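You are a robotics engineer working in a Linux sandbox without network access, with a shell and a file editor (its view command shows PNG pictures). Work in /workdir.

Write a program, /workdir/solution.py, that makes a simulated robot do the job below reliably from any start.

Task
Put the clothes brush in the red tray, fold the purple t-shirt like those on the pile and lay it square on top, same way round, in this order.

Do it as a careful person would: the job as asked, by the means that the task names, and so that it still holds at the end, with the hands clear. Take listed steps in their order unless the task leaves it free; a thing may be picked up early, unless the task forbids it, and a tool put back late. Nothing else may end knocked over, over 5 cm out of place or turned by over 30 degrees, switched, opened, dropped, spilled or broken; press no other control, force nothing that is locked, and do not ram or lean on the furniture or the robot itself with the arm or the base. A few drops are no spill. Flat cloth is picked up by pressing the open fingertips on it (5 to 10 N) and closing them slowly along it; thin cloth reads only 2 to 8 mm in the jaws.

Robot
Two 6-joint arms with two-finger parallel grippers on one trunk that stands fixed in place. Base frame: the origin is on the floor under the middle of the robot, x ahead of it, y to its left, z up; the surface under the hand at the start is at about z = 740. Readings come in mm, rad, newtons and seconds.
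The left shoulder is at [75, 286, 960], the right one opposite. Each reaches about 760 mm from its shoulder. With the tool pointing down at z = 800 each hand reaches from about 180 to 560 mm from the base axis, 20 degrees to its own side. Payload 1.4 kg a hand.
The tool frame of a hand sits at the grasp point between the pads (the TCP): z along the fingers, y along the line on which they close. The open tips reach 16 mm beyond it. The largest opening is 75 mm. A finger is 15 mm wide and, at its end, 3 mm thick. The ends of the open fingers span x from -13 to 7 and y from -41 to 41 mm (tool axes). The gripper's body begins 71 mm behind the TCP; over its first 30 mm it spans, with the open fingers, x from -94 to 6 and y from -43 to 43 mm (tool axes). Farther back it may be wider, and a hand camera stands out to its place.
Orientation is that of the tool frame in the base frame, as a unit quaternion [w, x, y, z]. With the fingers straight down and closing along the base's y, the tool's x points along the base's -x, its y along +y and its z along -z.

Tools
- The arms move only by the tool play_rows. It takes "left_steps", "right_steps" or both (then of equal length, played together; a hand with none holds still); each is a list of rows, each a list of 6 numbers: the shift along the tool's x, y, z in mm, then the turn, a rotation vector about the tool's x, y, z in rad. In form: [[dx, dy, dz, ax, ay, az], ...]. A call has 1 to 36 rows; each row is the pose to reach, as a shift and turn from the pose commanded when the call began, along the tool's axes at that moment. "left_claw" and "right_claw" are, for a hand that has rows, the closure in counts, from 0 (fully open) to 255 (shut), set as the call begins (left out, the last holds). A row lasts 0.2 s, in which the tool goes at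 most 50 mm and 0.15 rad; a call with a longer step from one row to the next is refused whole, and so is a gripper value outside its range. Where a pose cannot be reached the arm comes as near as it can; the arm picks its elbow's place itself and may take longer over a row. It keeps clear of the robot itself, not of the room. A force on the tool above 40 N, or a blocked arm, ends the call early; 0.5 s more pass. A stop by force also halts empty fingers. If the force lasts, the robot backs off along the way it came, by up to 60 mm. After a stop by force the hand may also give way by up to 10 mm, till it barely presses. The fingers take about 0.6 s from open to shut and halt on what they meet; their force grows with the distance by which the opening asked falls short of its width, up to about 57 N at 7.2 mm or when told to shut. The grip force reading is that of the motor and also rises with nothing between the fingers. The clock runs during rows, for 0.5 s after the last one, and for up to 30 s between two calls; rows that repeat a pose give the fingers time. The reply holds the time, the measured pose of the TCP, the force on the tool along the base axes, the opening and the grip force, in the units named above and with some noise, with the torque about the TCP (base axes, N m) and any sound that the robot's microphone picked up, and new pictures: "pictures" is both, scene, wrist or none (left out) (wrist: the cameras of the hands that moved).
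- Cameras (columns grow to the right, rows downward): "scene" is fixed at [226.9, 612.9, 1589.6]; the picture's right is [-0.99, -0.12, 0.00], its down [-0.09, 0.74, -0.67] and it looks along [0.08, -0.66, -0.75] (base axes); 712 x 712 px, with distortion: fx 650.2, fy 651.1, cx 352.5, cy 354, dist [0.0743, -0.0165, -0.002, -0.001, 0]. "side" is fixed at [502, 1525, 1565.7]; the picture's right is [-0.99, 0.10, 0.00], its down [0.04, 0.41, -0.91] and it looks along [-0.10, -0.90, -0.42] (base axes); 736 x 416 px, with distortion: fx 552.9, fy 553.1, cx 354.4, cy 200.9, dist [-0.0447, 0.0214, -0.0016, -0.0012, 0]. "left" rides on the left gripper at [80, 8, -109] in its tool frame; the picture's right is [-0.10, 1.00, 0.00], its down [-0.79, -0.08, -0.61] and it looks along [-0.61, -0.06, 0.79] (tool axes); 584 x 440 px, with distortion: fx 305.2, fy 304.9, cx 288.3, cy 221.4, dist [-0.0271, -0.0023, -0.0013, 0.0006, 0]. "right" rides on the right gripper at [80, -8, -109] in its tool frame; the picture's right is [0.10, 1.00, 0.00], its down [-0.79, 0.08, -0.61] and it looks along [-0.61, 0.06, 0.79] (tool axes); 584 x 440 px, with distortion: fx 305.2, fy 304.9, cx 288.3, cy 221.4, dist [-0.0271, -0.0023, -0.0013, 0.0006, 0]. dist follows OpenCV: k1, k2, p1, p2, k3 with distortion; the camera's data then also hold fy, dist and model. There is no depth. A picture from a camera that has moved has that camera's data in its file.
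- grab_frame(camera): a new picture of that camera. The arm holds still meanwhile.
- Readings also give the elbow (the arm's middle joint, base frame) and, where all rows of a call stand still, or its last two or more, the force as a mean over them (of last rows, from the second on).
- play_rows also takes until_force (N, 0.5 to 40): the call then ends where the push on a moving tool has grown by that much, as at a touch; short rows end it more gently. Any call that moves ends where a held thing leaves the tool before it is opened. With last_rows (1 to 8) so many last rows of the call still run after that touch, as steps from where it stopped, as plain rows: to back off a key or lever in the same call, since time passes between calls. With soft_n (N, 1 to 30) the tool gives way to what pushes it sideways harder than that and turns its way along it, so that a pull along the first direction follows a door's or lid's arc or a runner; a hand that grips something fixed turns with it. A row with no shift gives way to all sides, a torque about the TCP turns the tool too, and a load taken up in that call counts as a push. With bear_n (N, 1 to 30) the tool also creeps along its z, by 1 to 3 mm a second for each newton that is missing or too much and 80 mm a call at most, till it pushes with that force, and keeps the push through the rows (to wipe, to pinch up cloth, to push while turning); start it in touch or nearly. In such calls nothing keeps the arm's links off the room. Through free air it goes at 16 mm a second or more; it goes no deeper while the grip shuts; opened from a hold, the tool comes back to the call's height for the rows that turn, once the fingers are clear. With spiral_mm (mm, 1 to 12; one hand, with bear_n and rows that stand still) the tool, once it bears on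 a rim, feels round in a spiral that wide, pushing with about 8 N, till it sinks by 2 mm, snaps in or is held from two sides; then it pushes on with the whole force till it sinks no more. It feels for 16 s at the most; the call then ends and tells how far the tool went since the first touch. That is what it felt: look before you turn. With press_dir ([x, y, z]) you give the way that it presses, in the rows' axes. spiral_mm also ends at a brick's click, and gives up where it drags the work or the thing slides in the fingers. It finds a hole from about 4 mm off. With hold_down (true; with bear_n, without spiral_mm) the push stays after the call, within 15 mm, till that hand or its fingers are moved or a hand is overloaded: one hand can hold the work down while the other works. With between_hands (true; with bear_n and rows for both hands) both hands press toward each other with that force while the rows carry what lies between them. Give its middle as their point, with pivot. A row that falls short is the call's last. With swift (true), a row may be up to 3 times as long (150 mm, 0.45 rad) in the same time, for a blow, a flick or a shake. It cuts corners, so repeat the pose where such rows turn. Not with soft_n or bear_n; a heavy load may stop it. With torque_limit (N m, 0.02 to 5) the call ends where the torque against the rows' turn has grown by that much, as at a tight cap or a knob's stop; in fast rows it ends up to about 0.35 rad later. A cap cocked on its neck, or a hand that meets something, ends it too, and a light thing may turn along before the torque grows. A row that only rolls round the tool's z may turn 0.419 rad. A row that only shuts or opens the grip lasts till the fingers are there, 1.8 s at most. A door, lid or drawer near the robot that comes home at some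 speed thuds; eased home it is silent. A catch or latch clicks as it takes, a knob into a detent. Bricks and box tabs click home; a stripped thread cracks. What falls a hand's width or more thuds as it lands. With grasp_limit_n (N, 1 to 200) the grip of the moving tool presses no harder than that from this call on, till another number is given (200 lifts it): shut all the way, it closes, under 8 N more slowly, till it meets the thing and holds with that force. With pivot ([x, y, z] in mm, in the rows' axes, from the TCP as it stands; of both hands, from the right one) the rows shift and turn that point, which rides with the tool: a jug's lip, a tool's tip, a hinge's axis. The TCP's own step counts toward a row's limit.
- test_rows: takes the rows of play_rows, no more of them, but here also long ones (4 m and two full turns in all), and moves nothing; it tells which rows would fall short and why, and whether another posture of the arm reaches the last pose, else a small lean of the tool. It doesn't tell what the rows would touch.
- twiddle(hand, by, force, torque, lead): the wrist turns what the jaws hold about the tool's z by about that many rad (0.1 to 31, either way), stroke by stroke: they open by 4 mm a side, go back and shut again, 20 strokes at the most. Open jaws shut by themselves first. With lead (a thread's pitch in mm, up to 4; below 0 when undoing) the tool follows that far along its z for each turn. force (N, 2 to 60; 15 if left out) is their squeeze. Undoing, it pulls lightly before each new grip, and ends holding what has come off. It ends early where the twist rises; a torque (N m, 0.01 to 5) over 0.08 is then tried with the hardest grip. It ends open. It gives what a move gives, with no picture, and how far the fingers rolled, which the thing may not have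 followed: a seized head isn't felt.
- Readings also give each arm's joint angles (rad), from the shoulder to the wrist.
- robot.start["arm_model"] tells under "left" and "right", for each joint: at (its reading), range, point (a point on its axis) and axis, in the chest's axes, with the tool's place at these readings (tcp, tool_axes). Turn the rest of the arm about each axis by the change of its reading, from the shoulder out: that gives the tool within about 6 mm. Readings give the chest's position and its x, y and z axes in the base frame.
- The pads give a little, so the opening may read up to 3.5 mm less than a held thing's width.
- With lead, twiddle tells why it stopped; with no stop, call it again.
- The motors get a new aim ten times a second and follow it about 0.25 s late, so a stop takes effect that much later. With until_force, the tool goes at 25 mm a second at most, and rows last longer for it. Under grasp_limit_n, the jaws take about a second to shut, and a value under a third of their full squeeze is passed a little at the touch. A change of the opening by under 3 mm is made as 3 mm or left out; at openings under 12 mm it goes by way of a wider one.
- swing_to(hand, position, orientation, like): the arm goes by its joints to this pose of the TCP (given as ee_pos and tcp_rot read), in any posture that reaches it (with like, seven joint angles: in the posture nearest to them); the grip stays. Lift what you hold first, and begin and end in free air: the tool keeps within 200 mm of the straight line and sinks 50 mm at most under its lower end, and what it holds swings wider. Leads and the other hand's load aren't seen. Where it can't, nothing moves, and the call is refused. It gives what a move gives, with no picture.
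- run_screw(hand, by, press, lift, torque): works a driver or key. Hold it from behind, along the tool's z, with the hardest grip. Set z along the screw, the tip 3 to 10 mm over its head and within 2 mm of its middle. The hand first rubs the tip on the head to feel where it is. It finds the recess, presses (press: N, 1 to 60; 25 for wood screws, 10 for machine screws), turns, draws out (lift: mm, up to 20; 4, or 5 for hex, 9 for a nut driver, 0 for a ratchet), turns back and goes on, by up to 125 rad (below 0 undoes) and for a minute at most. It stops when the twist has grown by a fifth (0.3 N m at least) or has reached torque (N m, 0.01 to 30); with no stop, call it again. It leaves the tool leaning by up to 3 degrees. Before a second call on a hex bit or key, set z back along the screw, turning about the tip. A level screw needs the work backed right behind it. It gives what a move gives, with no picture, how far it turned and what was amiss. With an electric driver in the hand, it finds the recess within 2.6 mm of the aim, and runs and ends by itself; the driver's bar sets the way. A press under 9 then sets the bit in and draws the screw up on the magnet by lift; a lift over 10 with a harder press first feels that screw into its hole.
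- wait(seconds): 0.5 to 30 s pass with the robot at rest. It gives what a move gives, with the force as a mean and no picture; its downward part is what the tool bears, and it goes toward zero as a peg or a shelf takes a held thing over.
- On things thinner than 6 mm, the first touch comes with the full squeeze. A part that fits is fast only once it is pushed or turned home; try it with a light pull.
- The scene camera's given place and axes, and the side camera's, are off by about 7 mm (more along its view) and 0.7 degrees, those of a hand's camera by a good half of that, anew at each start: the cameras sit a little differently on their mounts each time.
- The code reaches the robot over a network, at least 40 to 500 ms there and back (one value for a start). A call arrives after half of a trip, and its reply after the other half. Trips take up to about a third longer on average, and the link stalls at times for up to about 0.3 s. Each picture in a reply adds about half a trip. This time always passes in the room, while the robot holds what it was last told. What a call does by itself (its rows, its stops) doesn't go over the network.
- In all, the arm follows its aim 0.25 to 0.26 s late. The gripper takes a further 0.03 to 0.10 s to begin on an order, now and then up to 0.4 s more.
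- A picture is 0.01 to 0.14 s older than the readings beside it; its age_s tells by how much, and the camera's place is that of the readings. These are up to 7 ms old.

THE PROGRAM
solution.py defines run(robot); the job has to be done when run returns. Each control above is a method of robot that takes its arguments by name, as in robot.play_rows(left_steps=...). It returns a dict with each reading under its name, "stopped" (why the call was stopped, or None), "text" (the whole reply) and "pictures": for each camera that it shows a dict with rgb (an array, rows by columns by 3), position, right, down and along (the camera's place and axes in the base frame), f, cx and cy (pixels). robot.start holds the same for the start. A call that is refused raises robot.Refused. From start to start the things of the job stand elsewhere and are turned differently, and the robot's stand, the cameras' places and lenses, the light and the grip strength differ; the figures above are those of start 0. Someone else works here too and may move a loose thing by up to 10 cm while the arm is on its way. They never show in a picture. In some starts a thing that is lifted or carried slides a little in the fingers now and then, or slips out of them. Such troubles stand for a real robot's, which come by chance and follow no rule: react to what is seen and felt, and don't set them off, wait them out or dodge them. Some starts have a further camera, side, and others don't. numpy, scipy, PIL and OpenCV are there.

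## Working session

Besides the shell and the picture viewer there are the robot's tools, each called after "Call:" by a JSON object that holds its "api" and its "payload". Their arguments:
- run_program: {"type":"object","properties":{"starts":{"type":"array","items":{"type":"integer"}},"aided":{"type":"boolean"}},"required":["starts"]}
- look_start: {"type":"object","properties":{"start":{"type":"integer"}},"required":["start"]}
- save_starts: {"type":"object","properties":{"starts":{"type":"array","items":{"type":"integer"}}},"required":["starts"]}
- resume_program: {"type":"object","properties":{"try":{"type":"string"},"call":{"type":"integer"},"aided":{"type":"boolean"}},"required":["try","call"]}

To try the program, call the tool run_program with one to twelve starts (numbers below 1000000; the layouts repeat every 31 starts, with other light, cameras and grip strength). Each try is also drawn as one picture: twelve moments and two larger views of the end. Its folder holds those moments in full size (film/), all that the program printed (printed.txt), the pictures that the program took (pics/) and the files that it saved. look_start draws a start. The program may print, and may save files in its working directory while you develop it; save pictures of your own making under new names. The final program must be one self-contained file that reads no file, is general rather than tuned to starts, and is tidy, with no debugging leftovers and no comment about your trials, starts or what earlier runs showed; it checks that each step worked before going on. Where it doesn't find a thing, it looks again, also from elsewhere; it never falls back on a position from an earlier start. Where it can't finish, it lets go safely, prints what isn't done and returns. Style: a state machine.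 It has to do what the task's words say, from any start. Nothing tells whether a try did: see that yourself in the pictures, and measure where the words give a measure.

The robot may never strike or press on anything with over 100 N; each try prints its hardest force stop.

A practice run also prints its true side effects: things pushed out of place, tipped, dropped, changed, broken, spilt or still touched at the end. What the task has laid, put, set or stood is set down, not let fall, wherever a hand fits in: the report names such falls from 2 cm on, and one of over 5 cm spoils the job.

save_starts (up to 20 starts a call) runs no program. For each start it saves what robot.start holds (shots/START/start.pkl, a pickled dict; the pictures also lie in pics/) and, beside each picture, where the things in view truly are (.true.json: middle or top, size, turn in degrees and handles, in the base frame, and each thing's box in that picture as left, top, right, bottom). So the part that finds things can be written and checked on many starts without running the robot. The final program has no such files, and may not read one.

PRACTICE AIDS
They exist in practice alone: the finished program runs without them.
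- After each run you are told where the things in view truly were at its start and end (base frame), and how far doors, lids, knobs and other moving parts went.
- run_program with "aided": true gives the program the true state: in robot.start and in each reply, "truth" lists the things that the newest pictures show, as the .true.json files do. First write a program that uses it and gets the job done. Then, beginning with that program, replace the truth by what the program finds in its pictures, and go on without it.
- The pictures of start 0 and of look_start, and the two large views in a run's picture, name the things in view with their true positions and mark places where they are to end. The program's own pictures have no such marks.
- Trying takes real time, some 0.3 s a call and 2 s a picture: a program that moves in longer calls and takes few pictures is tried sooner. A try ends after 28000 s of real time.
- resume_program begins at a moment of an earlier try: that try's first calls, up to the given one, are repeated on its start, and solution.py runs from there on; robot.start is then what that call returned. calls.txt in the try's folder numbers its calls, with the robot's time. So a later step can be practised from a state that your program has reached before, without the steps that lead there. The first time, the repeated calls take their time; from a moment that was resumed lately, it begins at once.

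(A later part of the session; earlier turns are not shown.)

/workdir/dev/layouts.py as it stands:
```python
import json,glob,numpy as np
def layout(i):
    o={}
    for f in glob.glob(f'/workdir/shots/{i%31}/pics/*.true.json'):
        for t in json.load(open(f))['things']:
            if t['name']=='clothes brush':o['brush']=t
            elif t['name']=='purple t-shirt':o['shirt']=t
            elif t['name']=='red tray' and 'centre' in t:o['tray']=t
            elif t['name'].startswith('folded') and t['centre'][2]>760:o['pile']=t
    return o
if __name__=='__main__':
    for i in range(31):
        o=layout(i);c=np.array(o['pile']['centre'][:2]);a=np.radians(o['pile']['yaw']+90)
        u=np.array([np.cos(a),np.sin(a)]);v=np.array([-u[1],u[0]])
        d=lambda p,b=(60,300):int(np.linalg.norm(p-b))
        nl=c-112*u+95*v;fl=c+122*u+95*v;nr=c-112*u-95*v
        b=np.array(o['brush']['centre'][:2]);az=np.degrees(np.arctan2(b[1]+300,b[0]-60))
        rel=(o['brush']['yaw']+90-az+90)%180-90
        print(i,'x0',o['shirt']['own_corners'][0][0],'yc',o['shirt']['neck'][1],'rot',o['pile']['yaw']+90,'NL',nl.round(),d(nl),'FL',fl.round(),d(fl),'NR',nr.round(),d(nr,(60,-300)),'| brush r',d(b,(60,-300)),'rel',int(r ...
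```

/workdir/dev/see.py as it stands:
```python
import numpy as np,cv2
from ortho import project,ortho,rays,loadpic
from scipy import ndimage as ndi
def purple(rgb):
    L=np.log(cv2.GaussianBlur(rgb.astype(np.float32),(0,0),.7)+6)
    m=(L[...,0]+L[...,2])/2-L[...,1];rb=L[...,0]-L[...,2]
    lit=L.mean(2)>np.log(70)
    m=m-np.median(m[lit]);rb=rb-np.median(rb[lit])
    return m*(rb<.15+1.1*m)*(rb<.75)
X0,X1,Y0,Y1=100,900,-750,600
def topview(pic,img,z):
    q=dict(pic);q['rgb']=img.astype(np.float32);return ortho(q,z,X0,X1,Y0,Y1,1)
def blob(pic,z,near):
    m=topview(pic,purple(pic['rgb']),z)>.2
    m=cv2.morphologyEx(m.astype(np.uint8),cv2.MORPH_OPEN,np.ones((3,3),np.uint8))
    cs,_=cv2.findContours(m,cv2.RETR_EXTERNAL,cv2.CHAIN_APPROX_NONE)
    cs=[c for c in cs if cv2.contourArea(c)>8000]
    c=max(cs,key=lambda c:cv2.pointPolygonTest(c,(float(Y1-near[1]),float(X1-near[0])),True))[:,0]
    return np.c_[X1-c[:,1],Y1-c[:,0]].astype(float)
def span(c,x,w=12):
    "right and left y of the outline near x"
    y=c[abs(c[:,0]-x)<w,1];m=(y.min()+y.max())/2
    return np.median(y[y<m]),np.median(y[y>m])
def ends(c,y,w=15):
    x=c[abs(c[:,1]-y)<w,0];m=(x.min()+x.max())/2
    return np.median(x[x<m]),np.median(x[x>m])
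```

View /workdir/view/b.png

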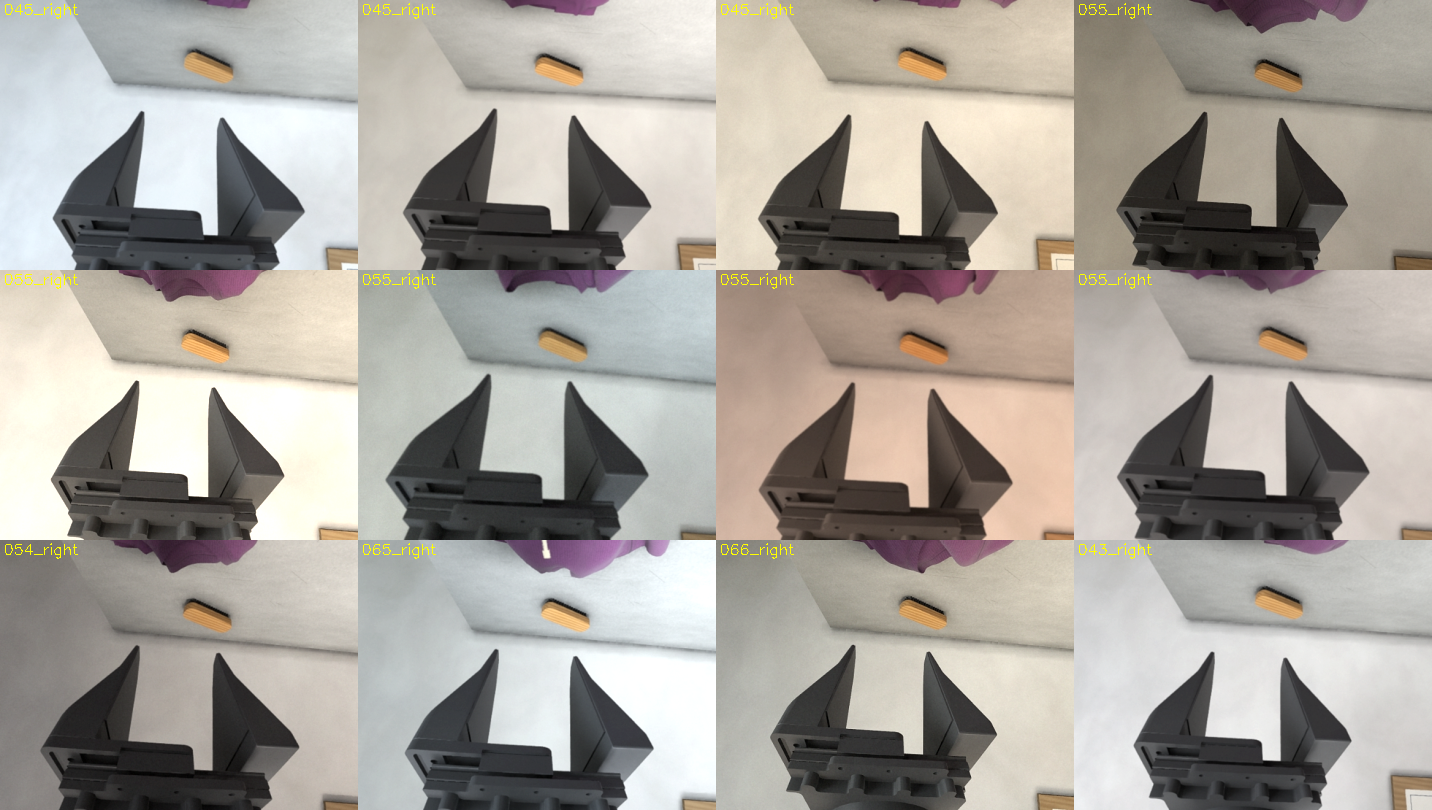

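```bash
cd /workdir; cat dev/base.py; echo ------; cat dev/fold.py
```

```text
import time
import numpy as np, cv2
from scipy.spatial.transform import Rotation as Rot, Slerp
HANDS=('left','right')
DOWN=np.diag([-1.,1,-1])
BASE={'left':np.array([60.,300]),'right':np.array([60.,-300])}
def rz(a): return Rot.from_euler('z',a,degrees=True).as_matrix()
def ori(yaw=0,tilt=0,tdir=None):
    if tdir is None: tdir=yaw
    a=np.radians(tdir)
    return Rot.from_rotvec(np.radians(tilt)*np.array([np.sin(a),-np.cos(a),0])).as_matrix()@rz(yaw)@DOWN
def quat2R(q): return Rot.from_quat([q[1],q[2],q[3],q[0]]).as_matrix()
def ik(hand,p,R):
    """returns (margin, q): margin>0 reachable (mm / deg)"""
    p=np.asarray(p,float)
    W=p-44.1*R[:,0]-166.4*R[:,2]
    d=W[:2]-BASE[hand];az=np.arctan2(d[1],d[0]);r=np.hypot(*d)
    e=np.array([np.cos(az),np.sin(az),0]);n=np.array([-e[1],e[0],0])
    z=R[:,2];u=z-n*(z@n);nu=np.linalg.norm(u);u/=max(nu,1e-9)
    a=r-20-73.9*(u@e);b=W[2]-960-73.9*u[2]
    L=np.hypot(a,b);l1,l2=264.,252.2
    reach=l1+l2-L
    c=np.clip((l1*l1+l2*l2-L*L)/(2*l1*l2),-1,1);inner=np.arccos(c)
    up=np.arctan2(b,a)+np.arccos(np.clip((l1*l1+L*L-l2*l2)/(2*l1*L),-1,1))
    q2=np.pi/2-up
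    fore=up-(np.pi-inner)-0.2402
    q3=fore-up+np.pi
    q4=fore-np.arctan2(u[2],u@e)
    q5=np.arcsin(np.clip(z@n,-1,1))
    k=np.cross(u,n)   # j5 axis, outward
    q6=np.arctan2(np.cross(k,-R[:,0])@-z,k@-R[:,0])
    m=min(reach,*(np.degrees(v) for v in (2.059-q2,q2+1.536,q3-.035,3.054-q3,1.536-abs(q4),1.536-abs(q5),2.059-abs(q6))))
    return m,np.array([az,q2,q3,q4,q5,q6]),reach
class Rig:
    def __init__(s,robot):
        s.robot=robot;s.last=robot.start;s.cmd={h:s.read(h) for h in HANDS};s.n=0;s.verbose=True
    def read(s,h): return np.array(s.last[h+'_ee_pos'],float),quat2R(s.last[h+'_tcp_rot'])
    def force(s,h): return np.array(s.last[h+'_contact_force'])
    def width(s,h): return s.last[h+'_gripper_width']
    def play(s,poses,claw=None,tag='',**kw):
        for h,ps in poses.items():
            p0,R0=s.cmd[h]
            kw[h+'_steps']=[[*map(float,R0.T@(p-p0)),*map(float,Rot.from_matrix(R0.T@R).as_rotvec())] for p,R in ps]
            if claw is not None:
                c=claw.get(h) if isinstance(claw,dict) else claw
                if c is not None: kw[h+'_claw']=int(c)
        t=time.time()
        r=s.last=s.robot.play_rows(**kw);s.n+=1
        for h,ps in poses.items():
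            s.cmd[h]=ps[-1]
            if r['stopped'] or 'out of reach' in r['text']: s.cmd[h]=s.read(h)
        if s.verbose:
            print(f'[{s.n}] {tag} t={r["t"]} real={time.time()-t:.1f} stop={r["stopped"]}')
            for h,ps in poses.items():
                p,R=s.read(h)
                print('   ',h,'pos',np.round(p,1),'err',np.round(p-ps[-1][0],1),'rot',np.round(np.degrees(Rot.from_matrix(R@ps[-1][1].T).as_rotvec()),1),'F',s.force(h),'w',s.width(h),r[h+'_grasp_force'])
            for l in r['text'].split('\n'):
                if not l.startswith(('t:','left_','right_','chest')) and l.strip() and 'joints allow' not in l and 'stops so far' not in l: print('    >',l)
        return r
    def path(s,way,step=40,turn=.12,hold=0):
        """way: hand -> list of (p,R) waypoints (same count); returns synchronised rows"""
        out={h:[] for h in way};cur={h:s.cmd[h] for h in way}
        for i in range(len(next(iter(way.values())))):
            n=1
            for h in way:
                p,R=way[h][i];R=cur[h][1] if R is None else R
                n=max(n,int(np.ceil(max(np.linalg.norm(np.array(p)-cur[h][0])/step,Rot.from_matrix(cur[h][1].T@R).magnitude()/turn)-1e-6)))
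            for h in way:
                p,R=way[h][i];p=np.array(p,float);p0,R0=cur[h];R=R0 if R is None else R
                v=Rot.from_matrix(R0.T@R).as_rotvec()
                out[h]+=[(p0+(p-p0)*k/n,R0@Rot.from_rotvec(v*k/n).as_matrix()) for k in range(1,n+1)]
                cur[h]=(p,R)
        for h in way: out[h]+=[out[h][-1]]*hold
        return out
    def move(s,way,step=40,turn=.12,hold=0,claw=None,pictures=None,**kw):
        way={h:(w if isinstance(w,list) else [w]) for h,w in way.items()}
        rows=s.path(way,step,turn,hold);n=len(next(iter(rows.values())))
        for a in range(0,n,36):
            k=dict(kw)
            if pictures and a+36>=n:k['pictures']=pictures
            r=s.play({h:v[a:a+36] for h,v in rows.items()},claw if a==0 else None,**k)
            if r['stopped'] or 'out of reach' in r['text']:break
        return r
    def stay(s,hands,n=1,claw=None,**kw):
        return s.play({h:[s.cmd[h]]*n for h in hands},claw,**kw)
    def shift(s,hands,d,**kw):
        return s.move({h:(s.cmd[h][0]+d,None) for h in hands},**kw)
    def snap(s,*cams):
        return [s.robot.grab_frame(camera=c)['pictures'][c] for c in cams]
def truth(r,name):
    return [t for t in r['truth'] if t['name']==name]
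import os
def startno(): return int(os.getcwd().split('start')[-1].split('_')[0])
def azim(h,p): return np.degrees(np.arctan2(p[1]-BASE[h][1],p[0]-BASE[h][0]))
def least_tilt(h,p,yaw,lo=0,margin=12):
    for t in range(lo,91,2):
        m,q,reach=ik(h,p,ori(yaw,t))
        if m>3 and reach>margin: return t
    print('UNREACHABLE',h,p,yaw);return 80
def tipz(R,z):
    "TCP height with the lowest finger point at z"
    return z-min((R@np.array([x,0,16.]))[2] for x in (-7,7))
def at_tip(xy,z,R):
    "TCP pose whose finger end is over xy and lowest point at z"
    p=np.array([xy[0],xy[1],0.])-R@np.array([0,0,16.]);p[2]=tipz(R,z);return p,R
def park(g,**kw):
    return g.move({'left':([200,560,1000],ori(60,10)),'right':([200,-560,1000],ori(-60,10))},step=48,turn=.14,**kw)
def pinch(g,spots,claw=100,z=742,depth=18,pre=True,pictures=None):
    g.move({h:[at_tip(xy,z+70,R),at_tip(xy,z+12,R)] for h,(xy,R) in spots.items()},claw=claw,step=48,turn=.14,tag='hover')
    g.move({h:at_tip(xy,z-depth,R) for h,(xy,R) in spots.items()},step=12,tag='press')
    kw={'pictures':pictures} if pictures else {}
    g.stay(spots,1,claw=255,grasp_limit_n=40,tag='pinch',**kw)
import builtins,fcntl
def quiet():
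    "send the step log to log.txt instead of stdout"
    f=open('log.txt','w',buffering=1)
    globals()['print']=lambda *a,**k:builtins.print(*a,file=f,**k)
    return globals()['print']
def variant():
    with open('/workdir/dev/counter','r+') as f:
        fcntl.flock(f,fcntl.LOCK_EX);v=int(f.read());f.seek(0);f.write(str(v+1));f.truncate()
    return v
def brief(r):
    t=truth(r,'purple t-shirt')
    return {k:t[0][k] for k in ('own_corners','neck','top_z')} if t else None
def test(g,way):
    kw={}
    for h,ps in way.items():
        p0,R0=g.cmd[h]
        kw[h+'_steps']=[[*map(float,R0.T@(np.array(p)-p0)),*map(float,Rot.from_matrix(R0.T@R).as_rotvec())] for p,R in ps]
    return g.robot.test_rows(**kw)
------
import base
from base import *
import see
S={'left':1,'right':-1}
rx=lambda a:Rot.from_euler('x',a,degrees=True).as_matrix()
ry=lambda a:Rot.from_euler('y',-a,degrees=True).as_matrix()
def log(*a): base.print(*a)
def arc(h,a,b,n):
    "poses from a to b going round the arm's base"
    def cyl(p,R):
        d=np.array(p[:2])-BASE[h];az=np.degrees(np.arctan2(d[1],d[0]))
        return np.array([az,np.hypot(*d),p[2]]),rz(-az)@R
    (c0,Q0),(c1,Q1)=cyl(*a),cyl(*b);w=Rot.from_matrix(Q0.T@Q1).as_rotvec();out=[]
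    for k in np.arange(1,n+1)/n:
        az,r,z=c0+(c1-c0)*k
        out.append((np.r_[BASE[h]+r*np.array([np.cos(np.radians(az)),np.sin(np.radians(az))]),z],rz(az)@Q0@Rot.from_rotvec(w*k).as_matrix()))
    return out
def travel(g,way,**kw):
    way={h:(w if isinstance(w,list) else [w]) for h,w in way.items()}
    out={h:[] for h in way};cur={h:g.cmd[h] for h in way}
    for i in range(len(next(iter(way.values())))):
        to={h:(np.array(w[i][0],float),cur[h][1] if w[i][1] is None else w[i][1]) for h,w in way.items()}
        for n in range(1,80):
            seg={h:arc(h,cur[h],to[h],n) for h in way}
            if all(np.linalg.norm(a[0]-b[0])<49.5 and Rot.from_matrix(a[1].T@b[1]).magnitude()<.149 for h in way for a,b in zip([cur[h]]+seg[h],seg[h])):break
        for h in way: out[h]+=seg[h]
        cur=to
    return g.move(out,step=50,turn=.15,**kw)
def parked(h): return ([110,S[h]*570,930],ori(S[h]*75,10))
def look(g,z,near,side=False):
    r=travel(g,{h:parked(h) for h in HANDS},pictures='scene',tag='park')
    if side:g.snap('side')
    log(brief(r))
    try: return see.blob(r['pictures']['scene'],z,near)+g.off
    except Exception as e: log('blob',e)
def pinch(g,spots,claw=100,z=742,depth=18,pictures=None,via=None):
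    way={h:([via[h]] if via else [])+[at_tip(xy,z+55,R),at_tip(xy,z+12,R)] for h,(xy,R) in spots.items()}
    travel(g,way,claw=claw,tag='hover')
    m0={h:np.array(g.last[h+'_moment']) for h in spots}
    g.move({h:at_tip(xy,z-depth,R) for h,(xy,R) in spots.items()},step=12,tag='press')
    log('   moments',{h:np.round(spots[h][1].T@(g.last[h+'_moment']-m0[h]),2) for h in spots})
    kw={'pictures':pictures} if pictures else {}
    g.stay(spots,1,claw=255,grasp_limit_n=40,tag='pinch',**kw)
    return all(g.width(h)>1 for h in spots)
def side(g,s,x0,y,b,P):
    far,near=('left','right') if s>0 else ('right','left')
    H=P['H'];pf=np.array([x0+P['uf'],y]);pn=np.array([x0+P['un'],y])
    def Rf(xy,z,lo=0):
        yaw=azim(far,xy)
        return ori(yaw,least_tilt(far,np.r_[xy,z+14],yaw,lo,18))
    Rn=ori(s*P['yaw'],-7)
    via={far:([480,s*300,900],ori(0,25)),near:([290,-s*120,880],ori(0,0))}
    for k in range(3):
        if pinch(g,{far:(pf,Rf(pf,742)),near:(pn,Rn)},100 if k==0 else 60,depth=18+6*k,via=via):break
        g.stay(HANDS,1,claw=100);via=None
    def way(pts):
        w={far:[],near:[]}
        for v,z in pts:
            f=pf+[0,s*v];n=pn+[0,s*v]
            w[far].append(at_tip(f,742+z,Rf(f,742+z,36)));w[near].append(at_tip(n,742+z,rx(s*min(20,z*.3))@Rn))
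        return w
    g.move(way([(-5,25),(-.4*H,.5*H),(-H+P['in'],H)]),step=35,hold=1,tag='up')
    g.move(way([(b-100,90),(b-30,22),(b,6)]),step=25,tag='down')
    g.stay(HANDS,1,claw=100,tag='open')
    travel(g,{far:[(g.cmd[far][0]+[0,0,60],None),([480,s*330,900],ori(0,25))],near:[(g.cmd[near][0]+[10,-s*20,50],None),([290,-s*120,880],ori(0,0))]},tag='away')
def tuck(g,x,yr,yl,inset,claw,depth,pts,z=746,pictures=None):
    "pinch across the strip at x and follow pts (dx,z)"
    sp={'left':(np.array([x,yl-inset]),ori(-90,25)),'right':(np.array([x,yr+inset]),ori(90,25))}
    pinch(g,sp,claw,z=z,depth=depth,pictures='wrist',via={h:([x+20,S[h]*170,870],sp[h][1]) for h in HANDS})
    def way(pts): return {h:[at_tip(xy+[u,0],742+z,R) for u,z in pts] for h,(xy,R) in sp.items()}
    g.move(way(pts[0]),step=30,hold=1,tag='up',pictures='both');g.snap('side')
    g.move(way(pts[1]),step=22,tag='down')
    g.stay(HANDS,1,claw=min(claw,100),tag='open')
    travel(g,{h:[(g.cmd[h][0]+[10,S[h]*15,60],None),([330,S[h]*220,880],ori(-S[h]*60,15))] for h in HANDS},tag='away')
def edge(g,spots,z=742,via=None):
    return pinch(g,{h:(np.array([x,y-s*5]),R) for h,(x,y,s,R) in spots.items()},30,z=z+3,depth=21,via=via,pictures='wrist')
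def slide(g,c,pile):
    H='right';lo,hi=np.percentile(c,2,axis=0),np.percentile(c,98,axis=0);mid=(lo+hi)/2
    xn,xf=see.ends(c,mid[1],70);x=(xn+xf)/2;yr,yl=see.span(c,x,60);log('packet',xn,xf,yr,yl)
    edge(g,{H:(x,yr+8,-1,ori(0))})
    a=pile['yaw']+90;R=ori(a);u=np.array([np.cos(np.radians(a)),np.sin(np.radians(a))]);v=np.array([-u[1],u[0]])
    p=np.array(pile['centre'][:2]);p0=g.read(H)[0];w=(yl-yr)/2-8
    pts=[((p0[0],p0[1]-8,785),ori(0)),((*(p+v*130),825),R),((*p,825),R),((*(p-v*(w-20)),805),R),((*(p-v*w),790),R)]
    g.move({H:[at_tip(q[:2],q[2],R) for q,R in pts]},step=25,tag='slide')
    g.stay([H],1,claw=60)
    g.shift([H],[0,0,70])
    travel(g,{H:(np.r_[p+u*20,1020],ori(a,35))},pictures='both');g.snap('side')
def begin(robot):
    quiet();g=Rig(robot)
    t=truth(robot.start,'purple t-shirt')[0]
    pile=max(truth(robot.start,'folded purple t-shirt'),key=lambda t:t['centre'][2])
    x0=t['own_corners'][0][0];yc=t['neck'][1]
    g.off=0;c=look(g,743,(x0+250,yc));g.off=np.array([x0+484-see.ends(c,yc,25)[1],yc-np.mean(see.span(c,x0+240,30))]);log('off',g.off)
    return g,x0,yc,pile
```

```bash
cd /workdir; cat solution.py; echo ------; cat dev/see.py; echo -----; cat dev/mont.py dev/om.py dev/last.sh dev/logs.sh; python dev/layouts.py
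```

```text
import sys,os
sys.path.insert(0,'/workdir/dev')
from fold import *
def run(robot):
    g,x0,yc,pile=begin(robot);V=startno()//31%12
    P=dict(H=190,uf=458,un=24,yaw=[-12,-22][V%2],v=104);P['in']=20;log(P)
    side(g,1,x0,yc+P['v'],25,P)
    t=look(g,745,(x0+250,yc));t=truth(g.last,'purple t-shirt')[0]
    side(g,-1,x0,t['own_corners'][1][1]+182-P['v'],10,P)
    c=look(g,748,(x0+250,yc));log('widths',[np.diff(see.span(c,x0+u))[0] for u in (90,160,245,350,440)])
    yr,yl=see.span(c,x0+250,60);log('edges',yr,yl)
    def stage(x,L,xe,inset,claw,depth,lead=None):
        "L: length that has to hang; xe: where the pinch ends"
        top=xe+L-10-x
        tuck(g,x,yr,yl,inset,claw,depth,[[(0,25),(top*.4,L*.55),(top+15,L+12)],[(top-10,L-15),(xe-x+25,38),(xe-x,16)]])
    def roll(u,L,inset,claw):
        look(g,750,(450,yc));t=truth(g.last,'purple t-shirt')[0];x=t['neck'][0]-484+u
        hem=(t['own_corners'][0][0]+t['own_corners'][1][0])/2;xe=max(hem-u+18,222);top=xe+L-x;log('roll',x,hem,xe)
        tuck(g,x,yr,yl,inset,claw,18,[[(-3,35),(top*.4,L*.72),(top,L+3)],[(xe-x+25,40),(xe-x,16)]],z=747)
    if V<4:
        stage(x0+247,247,270,*[(35,0,20),(45,0,32),(25,0,32),(20,100,18)][V])
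    elif V<10:
        u1,inset,claw=[(125,20,100),(160,20,100),(105,38,0),(145,38,0),(145,20,130),(190,20,100)][V-4]
        xe=485-u1
        stage(x0+u1,u1,xe,inset,claw,18)
        roll(247,247-u1,inset,claw)
    else:
        claw,inset=[(100,20),(0,38)][V-10]
        stage(x0+95,95,385,inset,claw,18)
        for u,L in ((172,77),(247,75)):
            roll(u,L,inset,claw)
    c=look(g,756,(380,yc),True)
    slide(g,c,pile);log(brief(g.last))
------
import numpy as np,cv2
from ortho import project,ortho,rays,loadpic
from scipy import ndimage as ndi
def purple(rgb):
    L=np.log(cv2.GaussianBlur(rgb.astype(np.float32),(0,0),.7)+6)
    m=(L[...,0]+L[...,2])/2-L[...,1];rb=L[...,0]-L[...,2]
    lit=L.mean(2)>np.log(70)
    m=m-np.median(m[lit]);rb=rb-np.median(rb[lit])
    return m*(rb<.15+1.1*m)*(rb<.75)
X0,X1,Y0,Y1=100,900,-750,600
def topview(pic,img,z):
    q=dict(pic);q['rgb']=img.astype(np.float32);return ortho(q,z,X0,X1,Y0,Y1,1)
def blob(pic,z,near):
    m=topview(pic,purple(pic['rgb']),z)>.2
    m=cv2.morphologyEx(m.astype(np.uint8),cv2.MORPH_OPEN,np.ones((3,3),np.uint8))
    cs,_=cv2.findContours(m,cv2.RETR_EXTERNAL,cv2.CHAIN_APPROX_NONE)
    cs=[c for c in cs if cv2.contourArea(c)>8000]
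    c=max(cs,key=lambda c:cv2.pointPolygonTest(c,(float(Y1-near[1]),float(X1-near[0])),True))[:,0]
    return np.c_[X1-c[:,1],Y1-c[:,0]].astype(float)
def span(c,x,w=12):
    "right and left y of the outline near x"
    y=c[abs(c[:,0]-x)<w,1];m=(y.min()+y.max())/2
    return np.median(y[y<m]),np.median(y[y>m])
def ends(c,y,w=15):
    x=c[abs(c[:,1]-y)<w,0];m=(x.min()+x.max())/2
    return np.median(x[x<m]),np.median(x[x>m])
-----
import sys,cv2,numpy as np,os
# usage: mont.py out cols height gain files...
out,cols,H,gain=sys.argv[1],int(sys.argv[2]),int(sys.argv[3]),float(sys.argv[4])
ims=[]
for f in sys.argv[5:]:
    crop=None
    if '@' in f: f,c=f.split('@');crop=list(map(int,c.split(',')))
    im=cv2.imread(f)
    if crop: im=im[crop[1]:crop[3],crop[0]:crop[2]]
    im=cv2.resize(im,(int(im.shape[1]*H/im.shape[0]),H),interpolation=cv2.INTER_AREA if im.shape[0]>H else cv2.INTER_CUBIC)
    im=np.clip(im*gain,0,255).astype(np.uint8)
    cv2.putText(im,os.path.basename(f)[:-4],(3,14),0,.5,(0,255,255),1)
    ims.append(im)
rows=[np.hstack(ims[i:i+cols]) for i in range(0,len(ims),cols)]
W=max(r.shape[1] for r in rows)
cv2.imwrite(out,np.vstack([np.pad(r,((0,0),(0,W-r.shape[1]),(0,0))) for r in rows]))
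import sys;sys.path.insert(0,'/workdir/dev')
from ortho import *
import os
# om.py out cols scale x0,x1,y0,y1,z files
out,cols,s=sys.argv[1],int(sys.argv[2]),float(sys.argv[3]);x0,x1,y0,y1,z=map(float,sys.argv[4].split(','))
ims=[]
for f in sys.argv[5:]:
    im=ortho(loadpic(f),z,x0,x1,y0,y1,s)[...,::-1].astype(np.float32)
    im=np.clip(im*200/np.percentile(im,90),0,255).astype(np.uint8).copy()
    for x in range(0,1000,100):
        for y in range(-800,700,100): cv2.drawMarker(im,(int((y1-y)*s),int((x1-x)*s)),(0,200,0),0,5)
    cv2.putText(im,f.split('/')[-3]+' '+os.path.basename(f)[:-4],(3,14),0,.45,(0,0,255),1);ims.append(im)
while len(ims)%cols:ims.append(ims[0]*0)
cv2.imwrite(out,np.vstack([np.hstack(ims[i:i+cols]) for i in range(0,len(ims),cols)]))
#!/bin/bash
# last.sh run cam [k]: k-th last picture of that camera for each start of a run, in start order
k=${3:-1}
for d in $(ls -d /workdir/runs/$1_start* | sort -t t -k3 -n); do ls $d/pics/*_$2.png | tail -n $k | head -1; done
#!/bin/bash
for d in $(ls -d /workdir/runs/$1_start* | sort -t t -k3 -n); do echo "== ${d##*/} $(grep -A2 '\] pinch' $d/log.txt | grep -o ' w [0-9.]*' | tr -d '\nw')"; grep -E "^(${2:-widths|packet|roll}|UNRE|    >)" $d/log.txt | sed 's/np.float64//g; s/out of reach, approached as far as the arm can//' | cut -c1-150 | uniq| head -${3:-8}; done
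0 x0 184.0 yc -40.0 rot -6.0 NL [ 327. -371.] 721 FL [ 559. -395.] 855 NR [ 307. -560.] 358 | brush r 665 rel 74
1 x0 184.0 yc 110.0 rot -17.0 NL [ 277. -177.] 524 FL [ 500. -246.] 701 NR [ 221. -359.] 171 | brush r 566 rel 37
2 x0 184.0 yc -40.0 rot 0.0 NL [ 236. -367.] 689 FL [ 470. -367.] 782 NR [ 236. -557.] 311 | brush r 567 rel 74
3 x0 184.0 yc -40.0 rot -2.0 NL [ 233. -374.] 696 FL [ 467. -382.] 794 NR [ 227. -564.] 312 | brush r 527 rel 55
4 x0 184.0 yc -40.0 rot 0.0 NL [ 224. -365.] 684 FL [ 458. -365.] 775 NR [ 224. -555.] 303 | brush r 679 rel -29
5 x0 184.0 yc 110.0 rot 10.0 NL [ 268. -225.] 564 FL [ 499. -184.] 653 NR [ 301. -412.] 265 | brush r 651 rel -17
6 x0 184.0 yc -40.0 rot -9.0 NL [ 254. -309.] 638 FL [ 485. -345.] 772 NR [ 225. -496.] 256 | brush r 679 rel 54
7 x0 184.0 yc 60.0 rot 2.0 NL [ 244. -258.] 587 FL [ 478. -250.] 690 NR [ 250. -448.] 241 | brush r 655 rel -62
8 x0 234.0 yc 60.0 rot 14.0 NL [ 320. -309.] 662 FL [ 547. -252.] 736 NR [ 366. -493.] 362 | brush r 665 rel 6
9 x0 184.0 yc 110.0 rot 10.0 NL [ 214. -249.] 570 FL [ 445. -208.] 637 NR [ 247. -436.] 231 | brush r 679 rel -22
10 x0 184.0 yc 10.0 rot 0.0 NL [ 213. -298.] 617 FL [ 447. -298.] 712 NR [ 213. -488.] 242 | brush r 605 rel -16
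11 x0 234.0 yc 60.0 rot -3.0 NL [ 282. -273.] 614 FL [ 516. -286.] 742 NR [ 272. -463.] 267 | brush r 587 rel -8
12 x0 184.0 yc -40.0 rot 17.0 NL [ 225. -416.] 734 FL [ 449. -347.] 755 NR [ 281. -598.] 370 | brush r 549 rel 35
13 x0 184.0 yc -40.0 rot -9.0 NL [ 259. -304.] 635 FL [ 490. -340.] 771 NR [ 230. -491.] 255 | brush r 582 rel -2
14 x0 184.0 yc 60.0 rot 2.0 NL [ 270. -283.] 619 FL [ 504. -275.] 726 NR [ 276. -473.] 276 | brush r 640 rel 36
15 x0 234.0 yc 60.0 rot 5.0 NL [ 269. -233.] 572 FL [ 502. -213.] 677 NR [ 286. -422.] 256 | brush r 598 rel -5
16 x0 184.0 yc 10.0 rot 5.0 NL [ 216. -311.] 630 FL [ 449. -291.] 707 NR [ 233. -500.] 264 | brush r 650 rel -58
17 x0 184.0 yc 10.0 rot -10.0 NL [ 257. -321.] 651 FL [ 488. -362.] 787 NR [ 224. -508.] 265 | brush r 583 rel -49
18 x0 184.0 yc 10.0 rot -2.0 NL [ 276. -330.] 666 FL [ 510. -338.] 781 NR [ 270. -520.] 303 | brush r 636 rel -6
19 x0 184.0 yc 60.0 rot 5.0 NL [ 286. -266.] 609 FL [ 519. -246.] 713 NR [ 303. -455.] 288 | brush r 557 rel 57
20 x0 234.0 yc 60.0 rot 8.0 NL [ 300. -289.] 635 FL [ 532. -256.] 729 NR [ 326. -477.] 319 | brush r 581 rel -54
21 x0 184.0 yc 10.0 rot 3.0 NL [ 206. -317.] 634 FL [ 440. -305.] 714 NR [ 216. -507.] 259 | brush r 590 rel 26
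22 x0 234.0 yc 60.0 rot -3.0 NL [ 270. -250.] 589 FL [ 504. -263.] 716 NR [ 260. -440.] 244 | brush r 634 rel 88
23 x0 184.0 yc 10.0 rot 9.0 NL [ 210. -288.] 606 FL [ 441. -251.] 669 NR [ 239. -475.] 250 | brush r 566 rel 55
24 x0 234.0 yc 110.0 rot -9.0 NL [ 282. -166.] 515 FL [ 513. -202.] 676 NR [ 253. -353.] 199 | brush r 614 rel 78
25 x0 184.0 yc -40.0 rot -26.0 NL [ 291. -344.] 683 FL [ 501. -446.] 866 NR [ 208. -514.] 260 | brush r 700 rel -86
26 x0 184.0 yc -40.0 rot 4.0 NL [ 206. -371.] 686 FL [ 439. -355.] 756 NR [ 219. -561.] 305 | brush r 649 rel -45
27 x0 184.0 yc 110.0 rot -2.0 NL [ 259. -222.] 558 FL [ 493. -230.] 684 NR [ 253. -412.] 222 | brush r 630 rel -55
28 x0 184.0 yc 10.0 rot -1.0 NL [ 200. -253.] 570 FL [ 434. -257.] 670 NR [ 196. -443.] 197 | brush r 578 rel -25
29 x0 184.0 yc 10.0 rot 8.0 NL [ 200. -341.] 655 FL [ 432. -308.] 712 NR [ 226. -529.] 282 | brush r 523 rel 82
30 x0 184.0 yc -90.0 rot 16.0 NL [ 277. -456.] 786 FL [ 502. -391.] 820 NR [ 330. -638.] 432 | brush r 621 rel 50
```

View /workdir/start0/pics/000_scene.png

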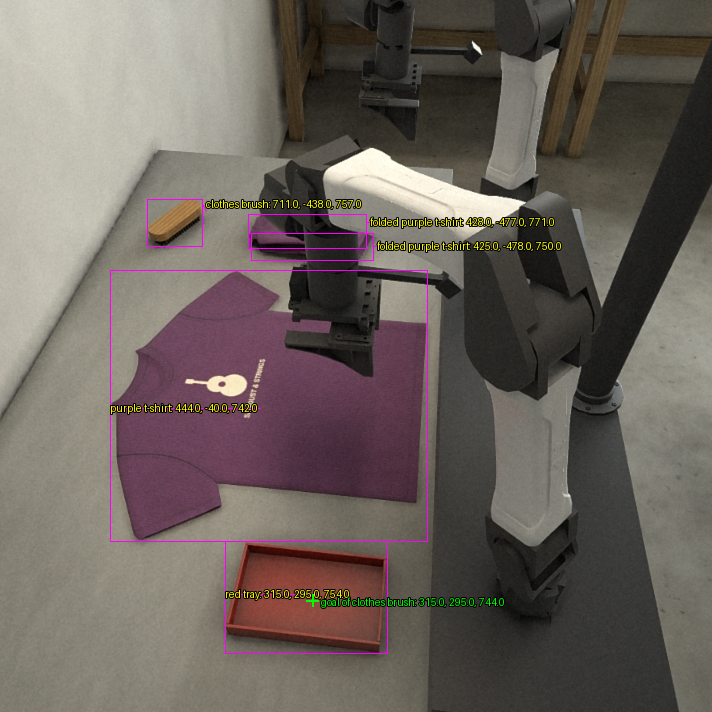

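View /workdir/runs/013_start248/film.png

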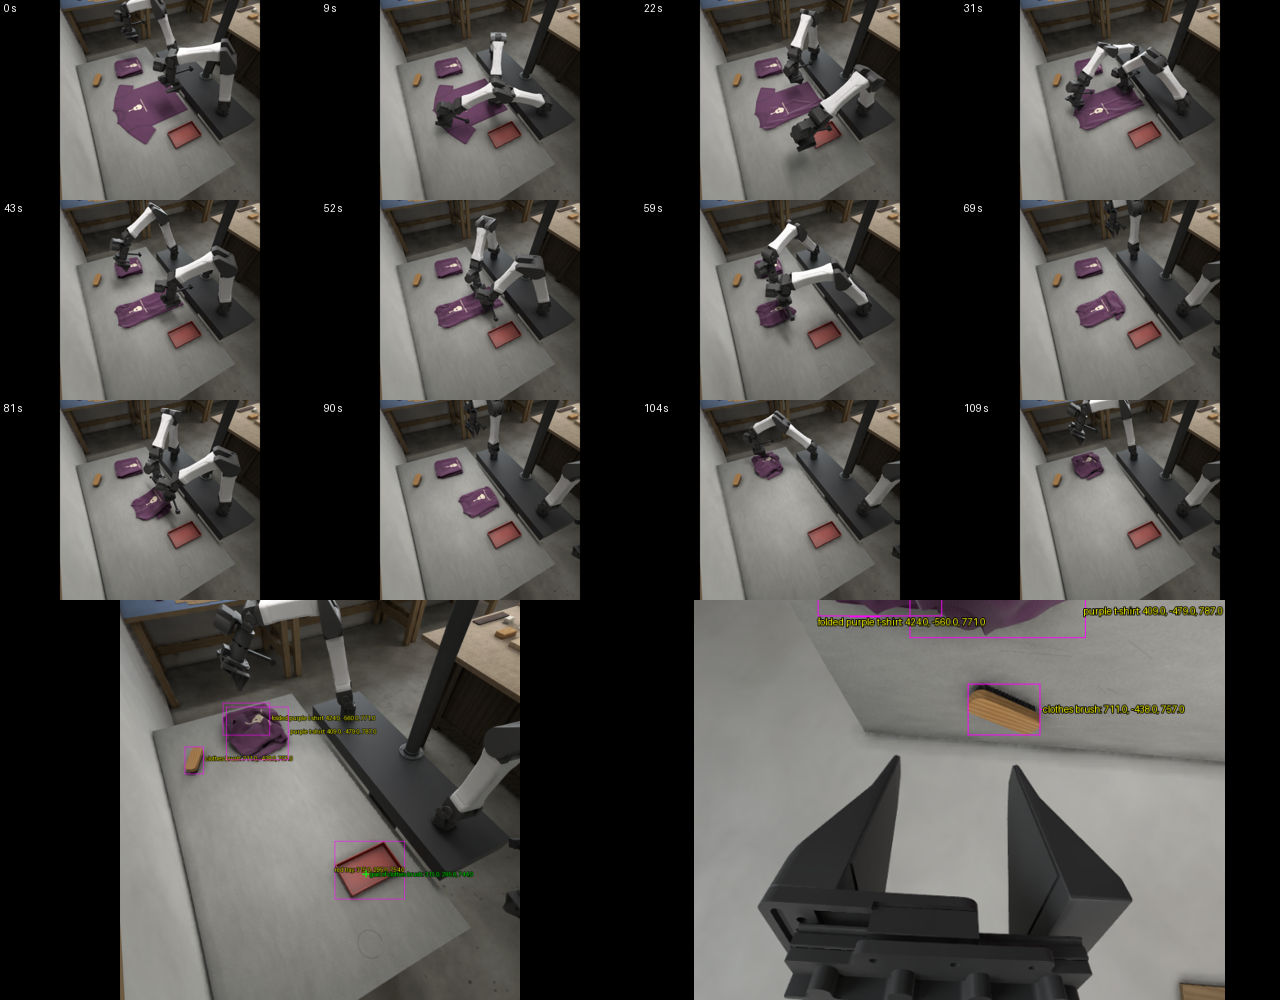

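```bash
cd /workdir; cat shots/0/pics/000_scene.true.json | python -c "
import json,sys
for t in json.load(sys.stdin): print(t)" 2>/dev/null || ls shots/0 shots/0/pics; ls runs/013_start248/pics runs/013_start248/film; cat dev/ortho.py
```

```text
time_s
things
runs/013_start248/film:
00_0s.png
01_9s.png
02_22s.png
03_31s.png
04_43s.png
05_52s.png
06_59s.png
07_69s.png
08_81s.png
09_90s.png
10_104s.png
11_109s.png

runs/013_start248/pics:
000_left.json
000_left.png
000_right.json
000_right.png
000_scene.json
000_scene.png
000_side.json
000_side.png
001_scene.json
001_scene.png
012_scene.json
012_scene.png
023_scene.json
023_scene.png
027_left.json
027_left.png
027_right.json
027_right.png
028_left.json
028_left.png
028_right.json
028_right.png
028_scene.json
028_scene.png
029_side.json
029_side.png
034_scene.json
034_scene.png
038_left.json
038_left.png
038_right.json
038_right.png
039_left.json
039_left.png
039_right.json
039_right.png
039_scene.json
039_scene.png
040_side.json
040_side.png
045_scene.json
045_scene.png
046_side.json
046_side.png
050_right.json
050_right.png
055_right.json
055_right.png
055_scene.json
055_scene.png
056_side.json
056_side.png
import pickle,json,numpy as np,cv2,sys
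def project(p,P):
    d=np.asarray(P,float)-np.asarray(p['position'])
    z=d@np.asarray(p['along']);x=d@np.asarray(p['right'])/z;y=d@np.asarray(p['down'])/z
    k1,k2,p1,p2,k3=p['dist'];r2=x*x+y*y;k=1+k1*r2+k2*r2*r2+k3*r2**3
    xd=x*k+2*p1*x*y+p2*(r2+2*x*x);yd=y*k+p1*(r2+2*y*y)+2*p2*x*y
    return np.stack([p['f']*xd+p['cx'],p['fy']*yd+p['cy']],-1)
def ortho(p,z,x0=100,x1=900,y0=-700,y1=600,s=1.0):
    xs=np.arange(x1,x0,-1/s);ys=np.arange(y1,y0,-1/s)
    X,Y=np.meshgrid(xs,ys,indexing='ij')
    uv=project(p,np.stack([X,Y,np.full_like(X,z)],-1)).astype(np.float32)
    return cv2.remap(p['rgb'],uv[...,0],uv[...,1],cv2.INTER_CUBIC)
def rays(p,uv):
    uv=np.asarray(uv,np.float64).reshape(-1,1,2)
    K=np.array([[p['f'],0,p['cx']],[0,p['fy'],p['cy']],[0,0,1]])
    n=cv2.undistortPoints(uv,K,np.asarray(p['dist'],float)).reshape(-1,2)
    d=n[:,:1]*p['right']+n[:,1:]*p['down']+np.asarray(p['along'])
    return d/np.linalg.norm(d,axis=1)[:,None]
def tri(obs):
    A=np.zeros((3,3));b=np.zeros(3)
    for p,uv in obs:
        d=rays(p,uv)[0];M=np.eye(3)-np.outer(d,d);A+=M;b+=M@p['position']
    return np.linalg.solve(A,b)
def loadpic(f):
    p=json.load(open(f[:-4]+'.json'));p={k:(np.array(v) if isinstance(v,list) else v) for k,v in p.items()}
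    p['rgb']=cv2.imread(f)[...,::-1].copy();return p
```

```bash
cd /workdir; ls runs | tr '\n' ' '; ls runs/006*/pics | grep png | tr '\n' ' '; ls runs/006*/film; cat runs/006*/calls.txt | cut -c1-140 | tail -25
```

```text
003_start0 004_start0 004_start31 005_start0 005_start31 005_start62 006_start0 007_start0 008_start0 009_start0 009_start124 009_start155 009_start186 009_start217 009_start248 009_start279 009_start31 009_start310 009_start341 009_start62 009_start93 010_start0 010_start124 010_start155 010_start186 010_start217 010_start248 010_start279 010_start31 010_start310 010_start341 010_start62 010_start93 011_start124 011_start155 012_start0 012_start124 012_start31 012_start62 012_start93 013_start0 013_start124 013_start155 013_start186 013_start217 013_start248 013_start279 013_start31 013_start310 013_start341 013_start465 013_start62 043_scene.png 048_right.png 049_right.png 049_scene.png 050_side.png 051_right.png 051_scene.png 054_right.png 054_scene.png 055_side.png 00_0s.png
01_13s.png
02_19s.png
03_32s.png
04_46s.png
05_52s.png
06_66s.png
07_71s.png
08_79s.png
09_92s.png
10_95s.png
11_101s.png
17 44.0 s play_rows
18 45.6 s play_rows
19 48.8 s play_rows
20 51.5 s play_rows
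21 55.2 s play_rows
22 57.6 s play_rows
23 59.0 s play_rows
24 61.8 s play_rows
25 65.8 s play_rows
26 66.5 s grab_frame
27 71.2 s play_rows
28 73.3 s play_rows
29 76.8 s play_rows
30 79.2 s play_rows
31 82.0 s play_rows
32 84.1 s play_rows
33 85.4 s play_rows
34 88.2 s play_rows
35 91.7 s play_rows
36 92.2 s grab_frame
37 95.1 s play_rows
38 96.8 s play_rows
39 98.0 s play_rows
40 99.9 s play_rows
41 100.4 s grab_frame
```

```bash
cd /workdir; python dev/mont.py view/a.png 3 420 1.5 runs/006_start0/pics/043_scene.png@100,130,500,480 runs/006_start0/pics/049_scene.png@100,130,500,480 runs/006_start0/pics/051_scene.png@100,130,500,480 runs/006_start0/pics/054_scene.png@100,130,500,480 runs/006_start0/pics/054_right.png runs/006_start0/film/11_101s.png; python dev/mont.py view/b.png 4 330 1.5 $(for f in $(dev/last.sh 013 scene 2); do echo $f@150,200,520,480; done)
```

```text
(no output)
```

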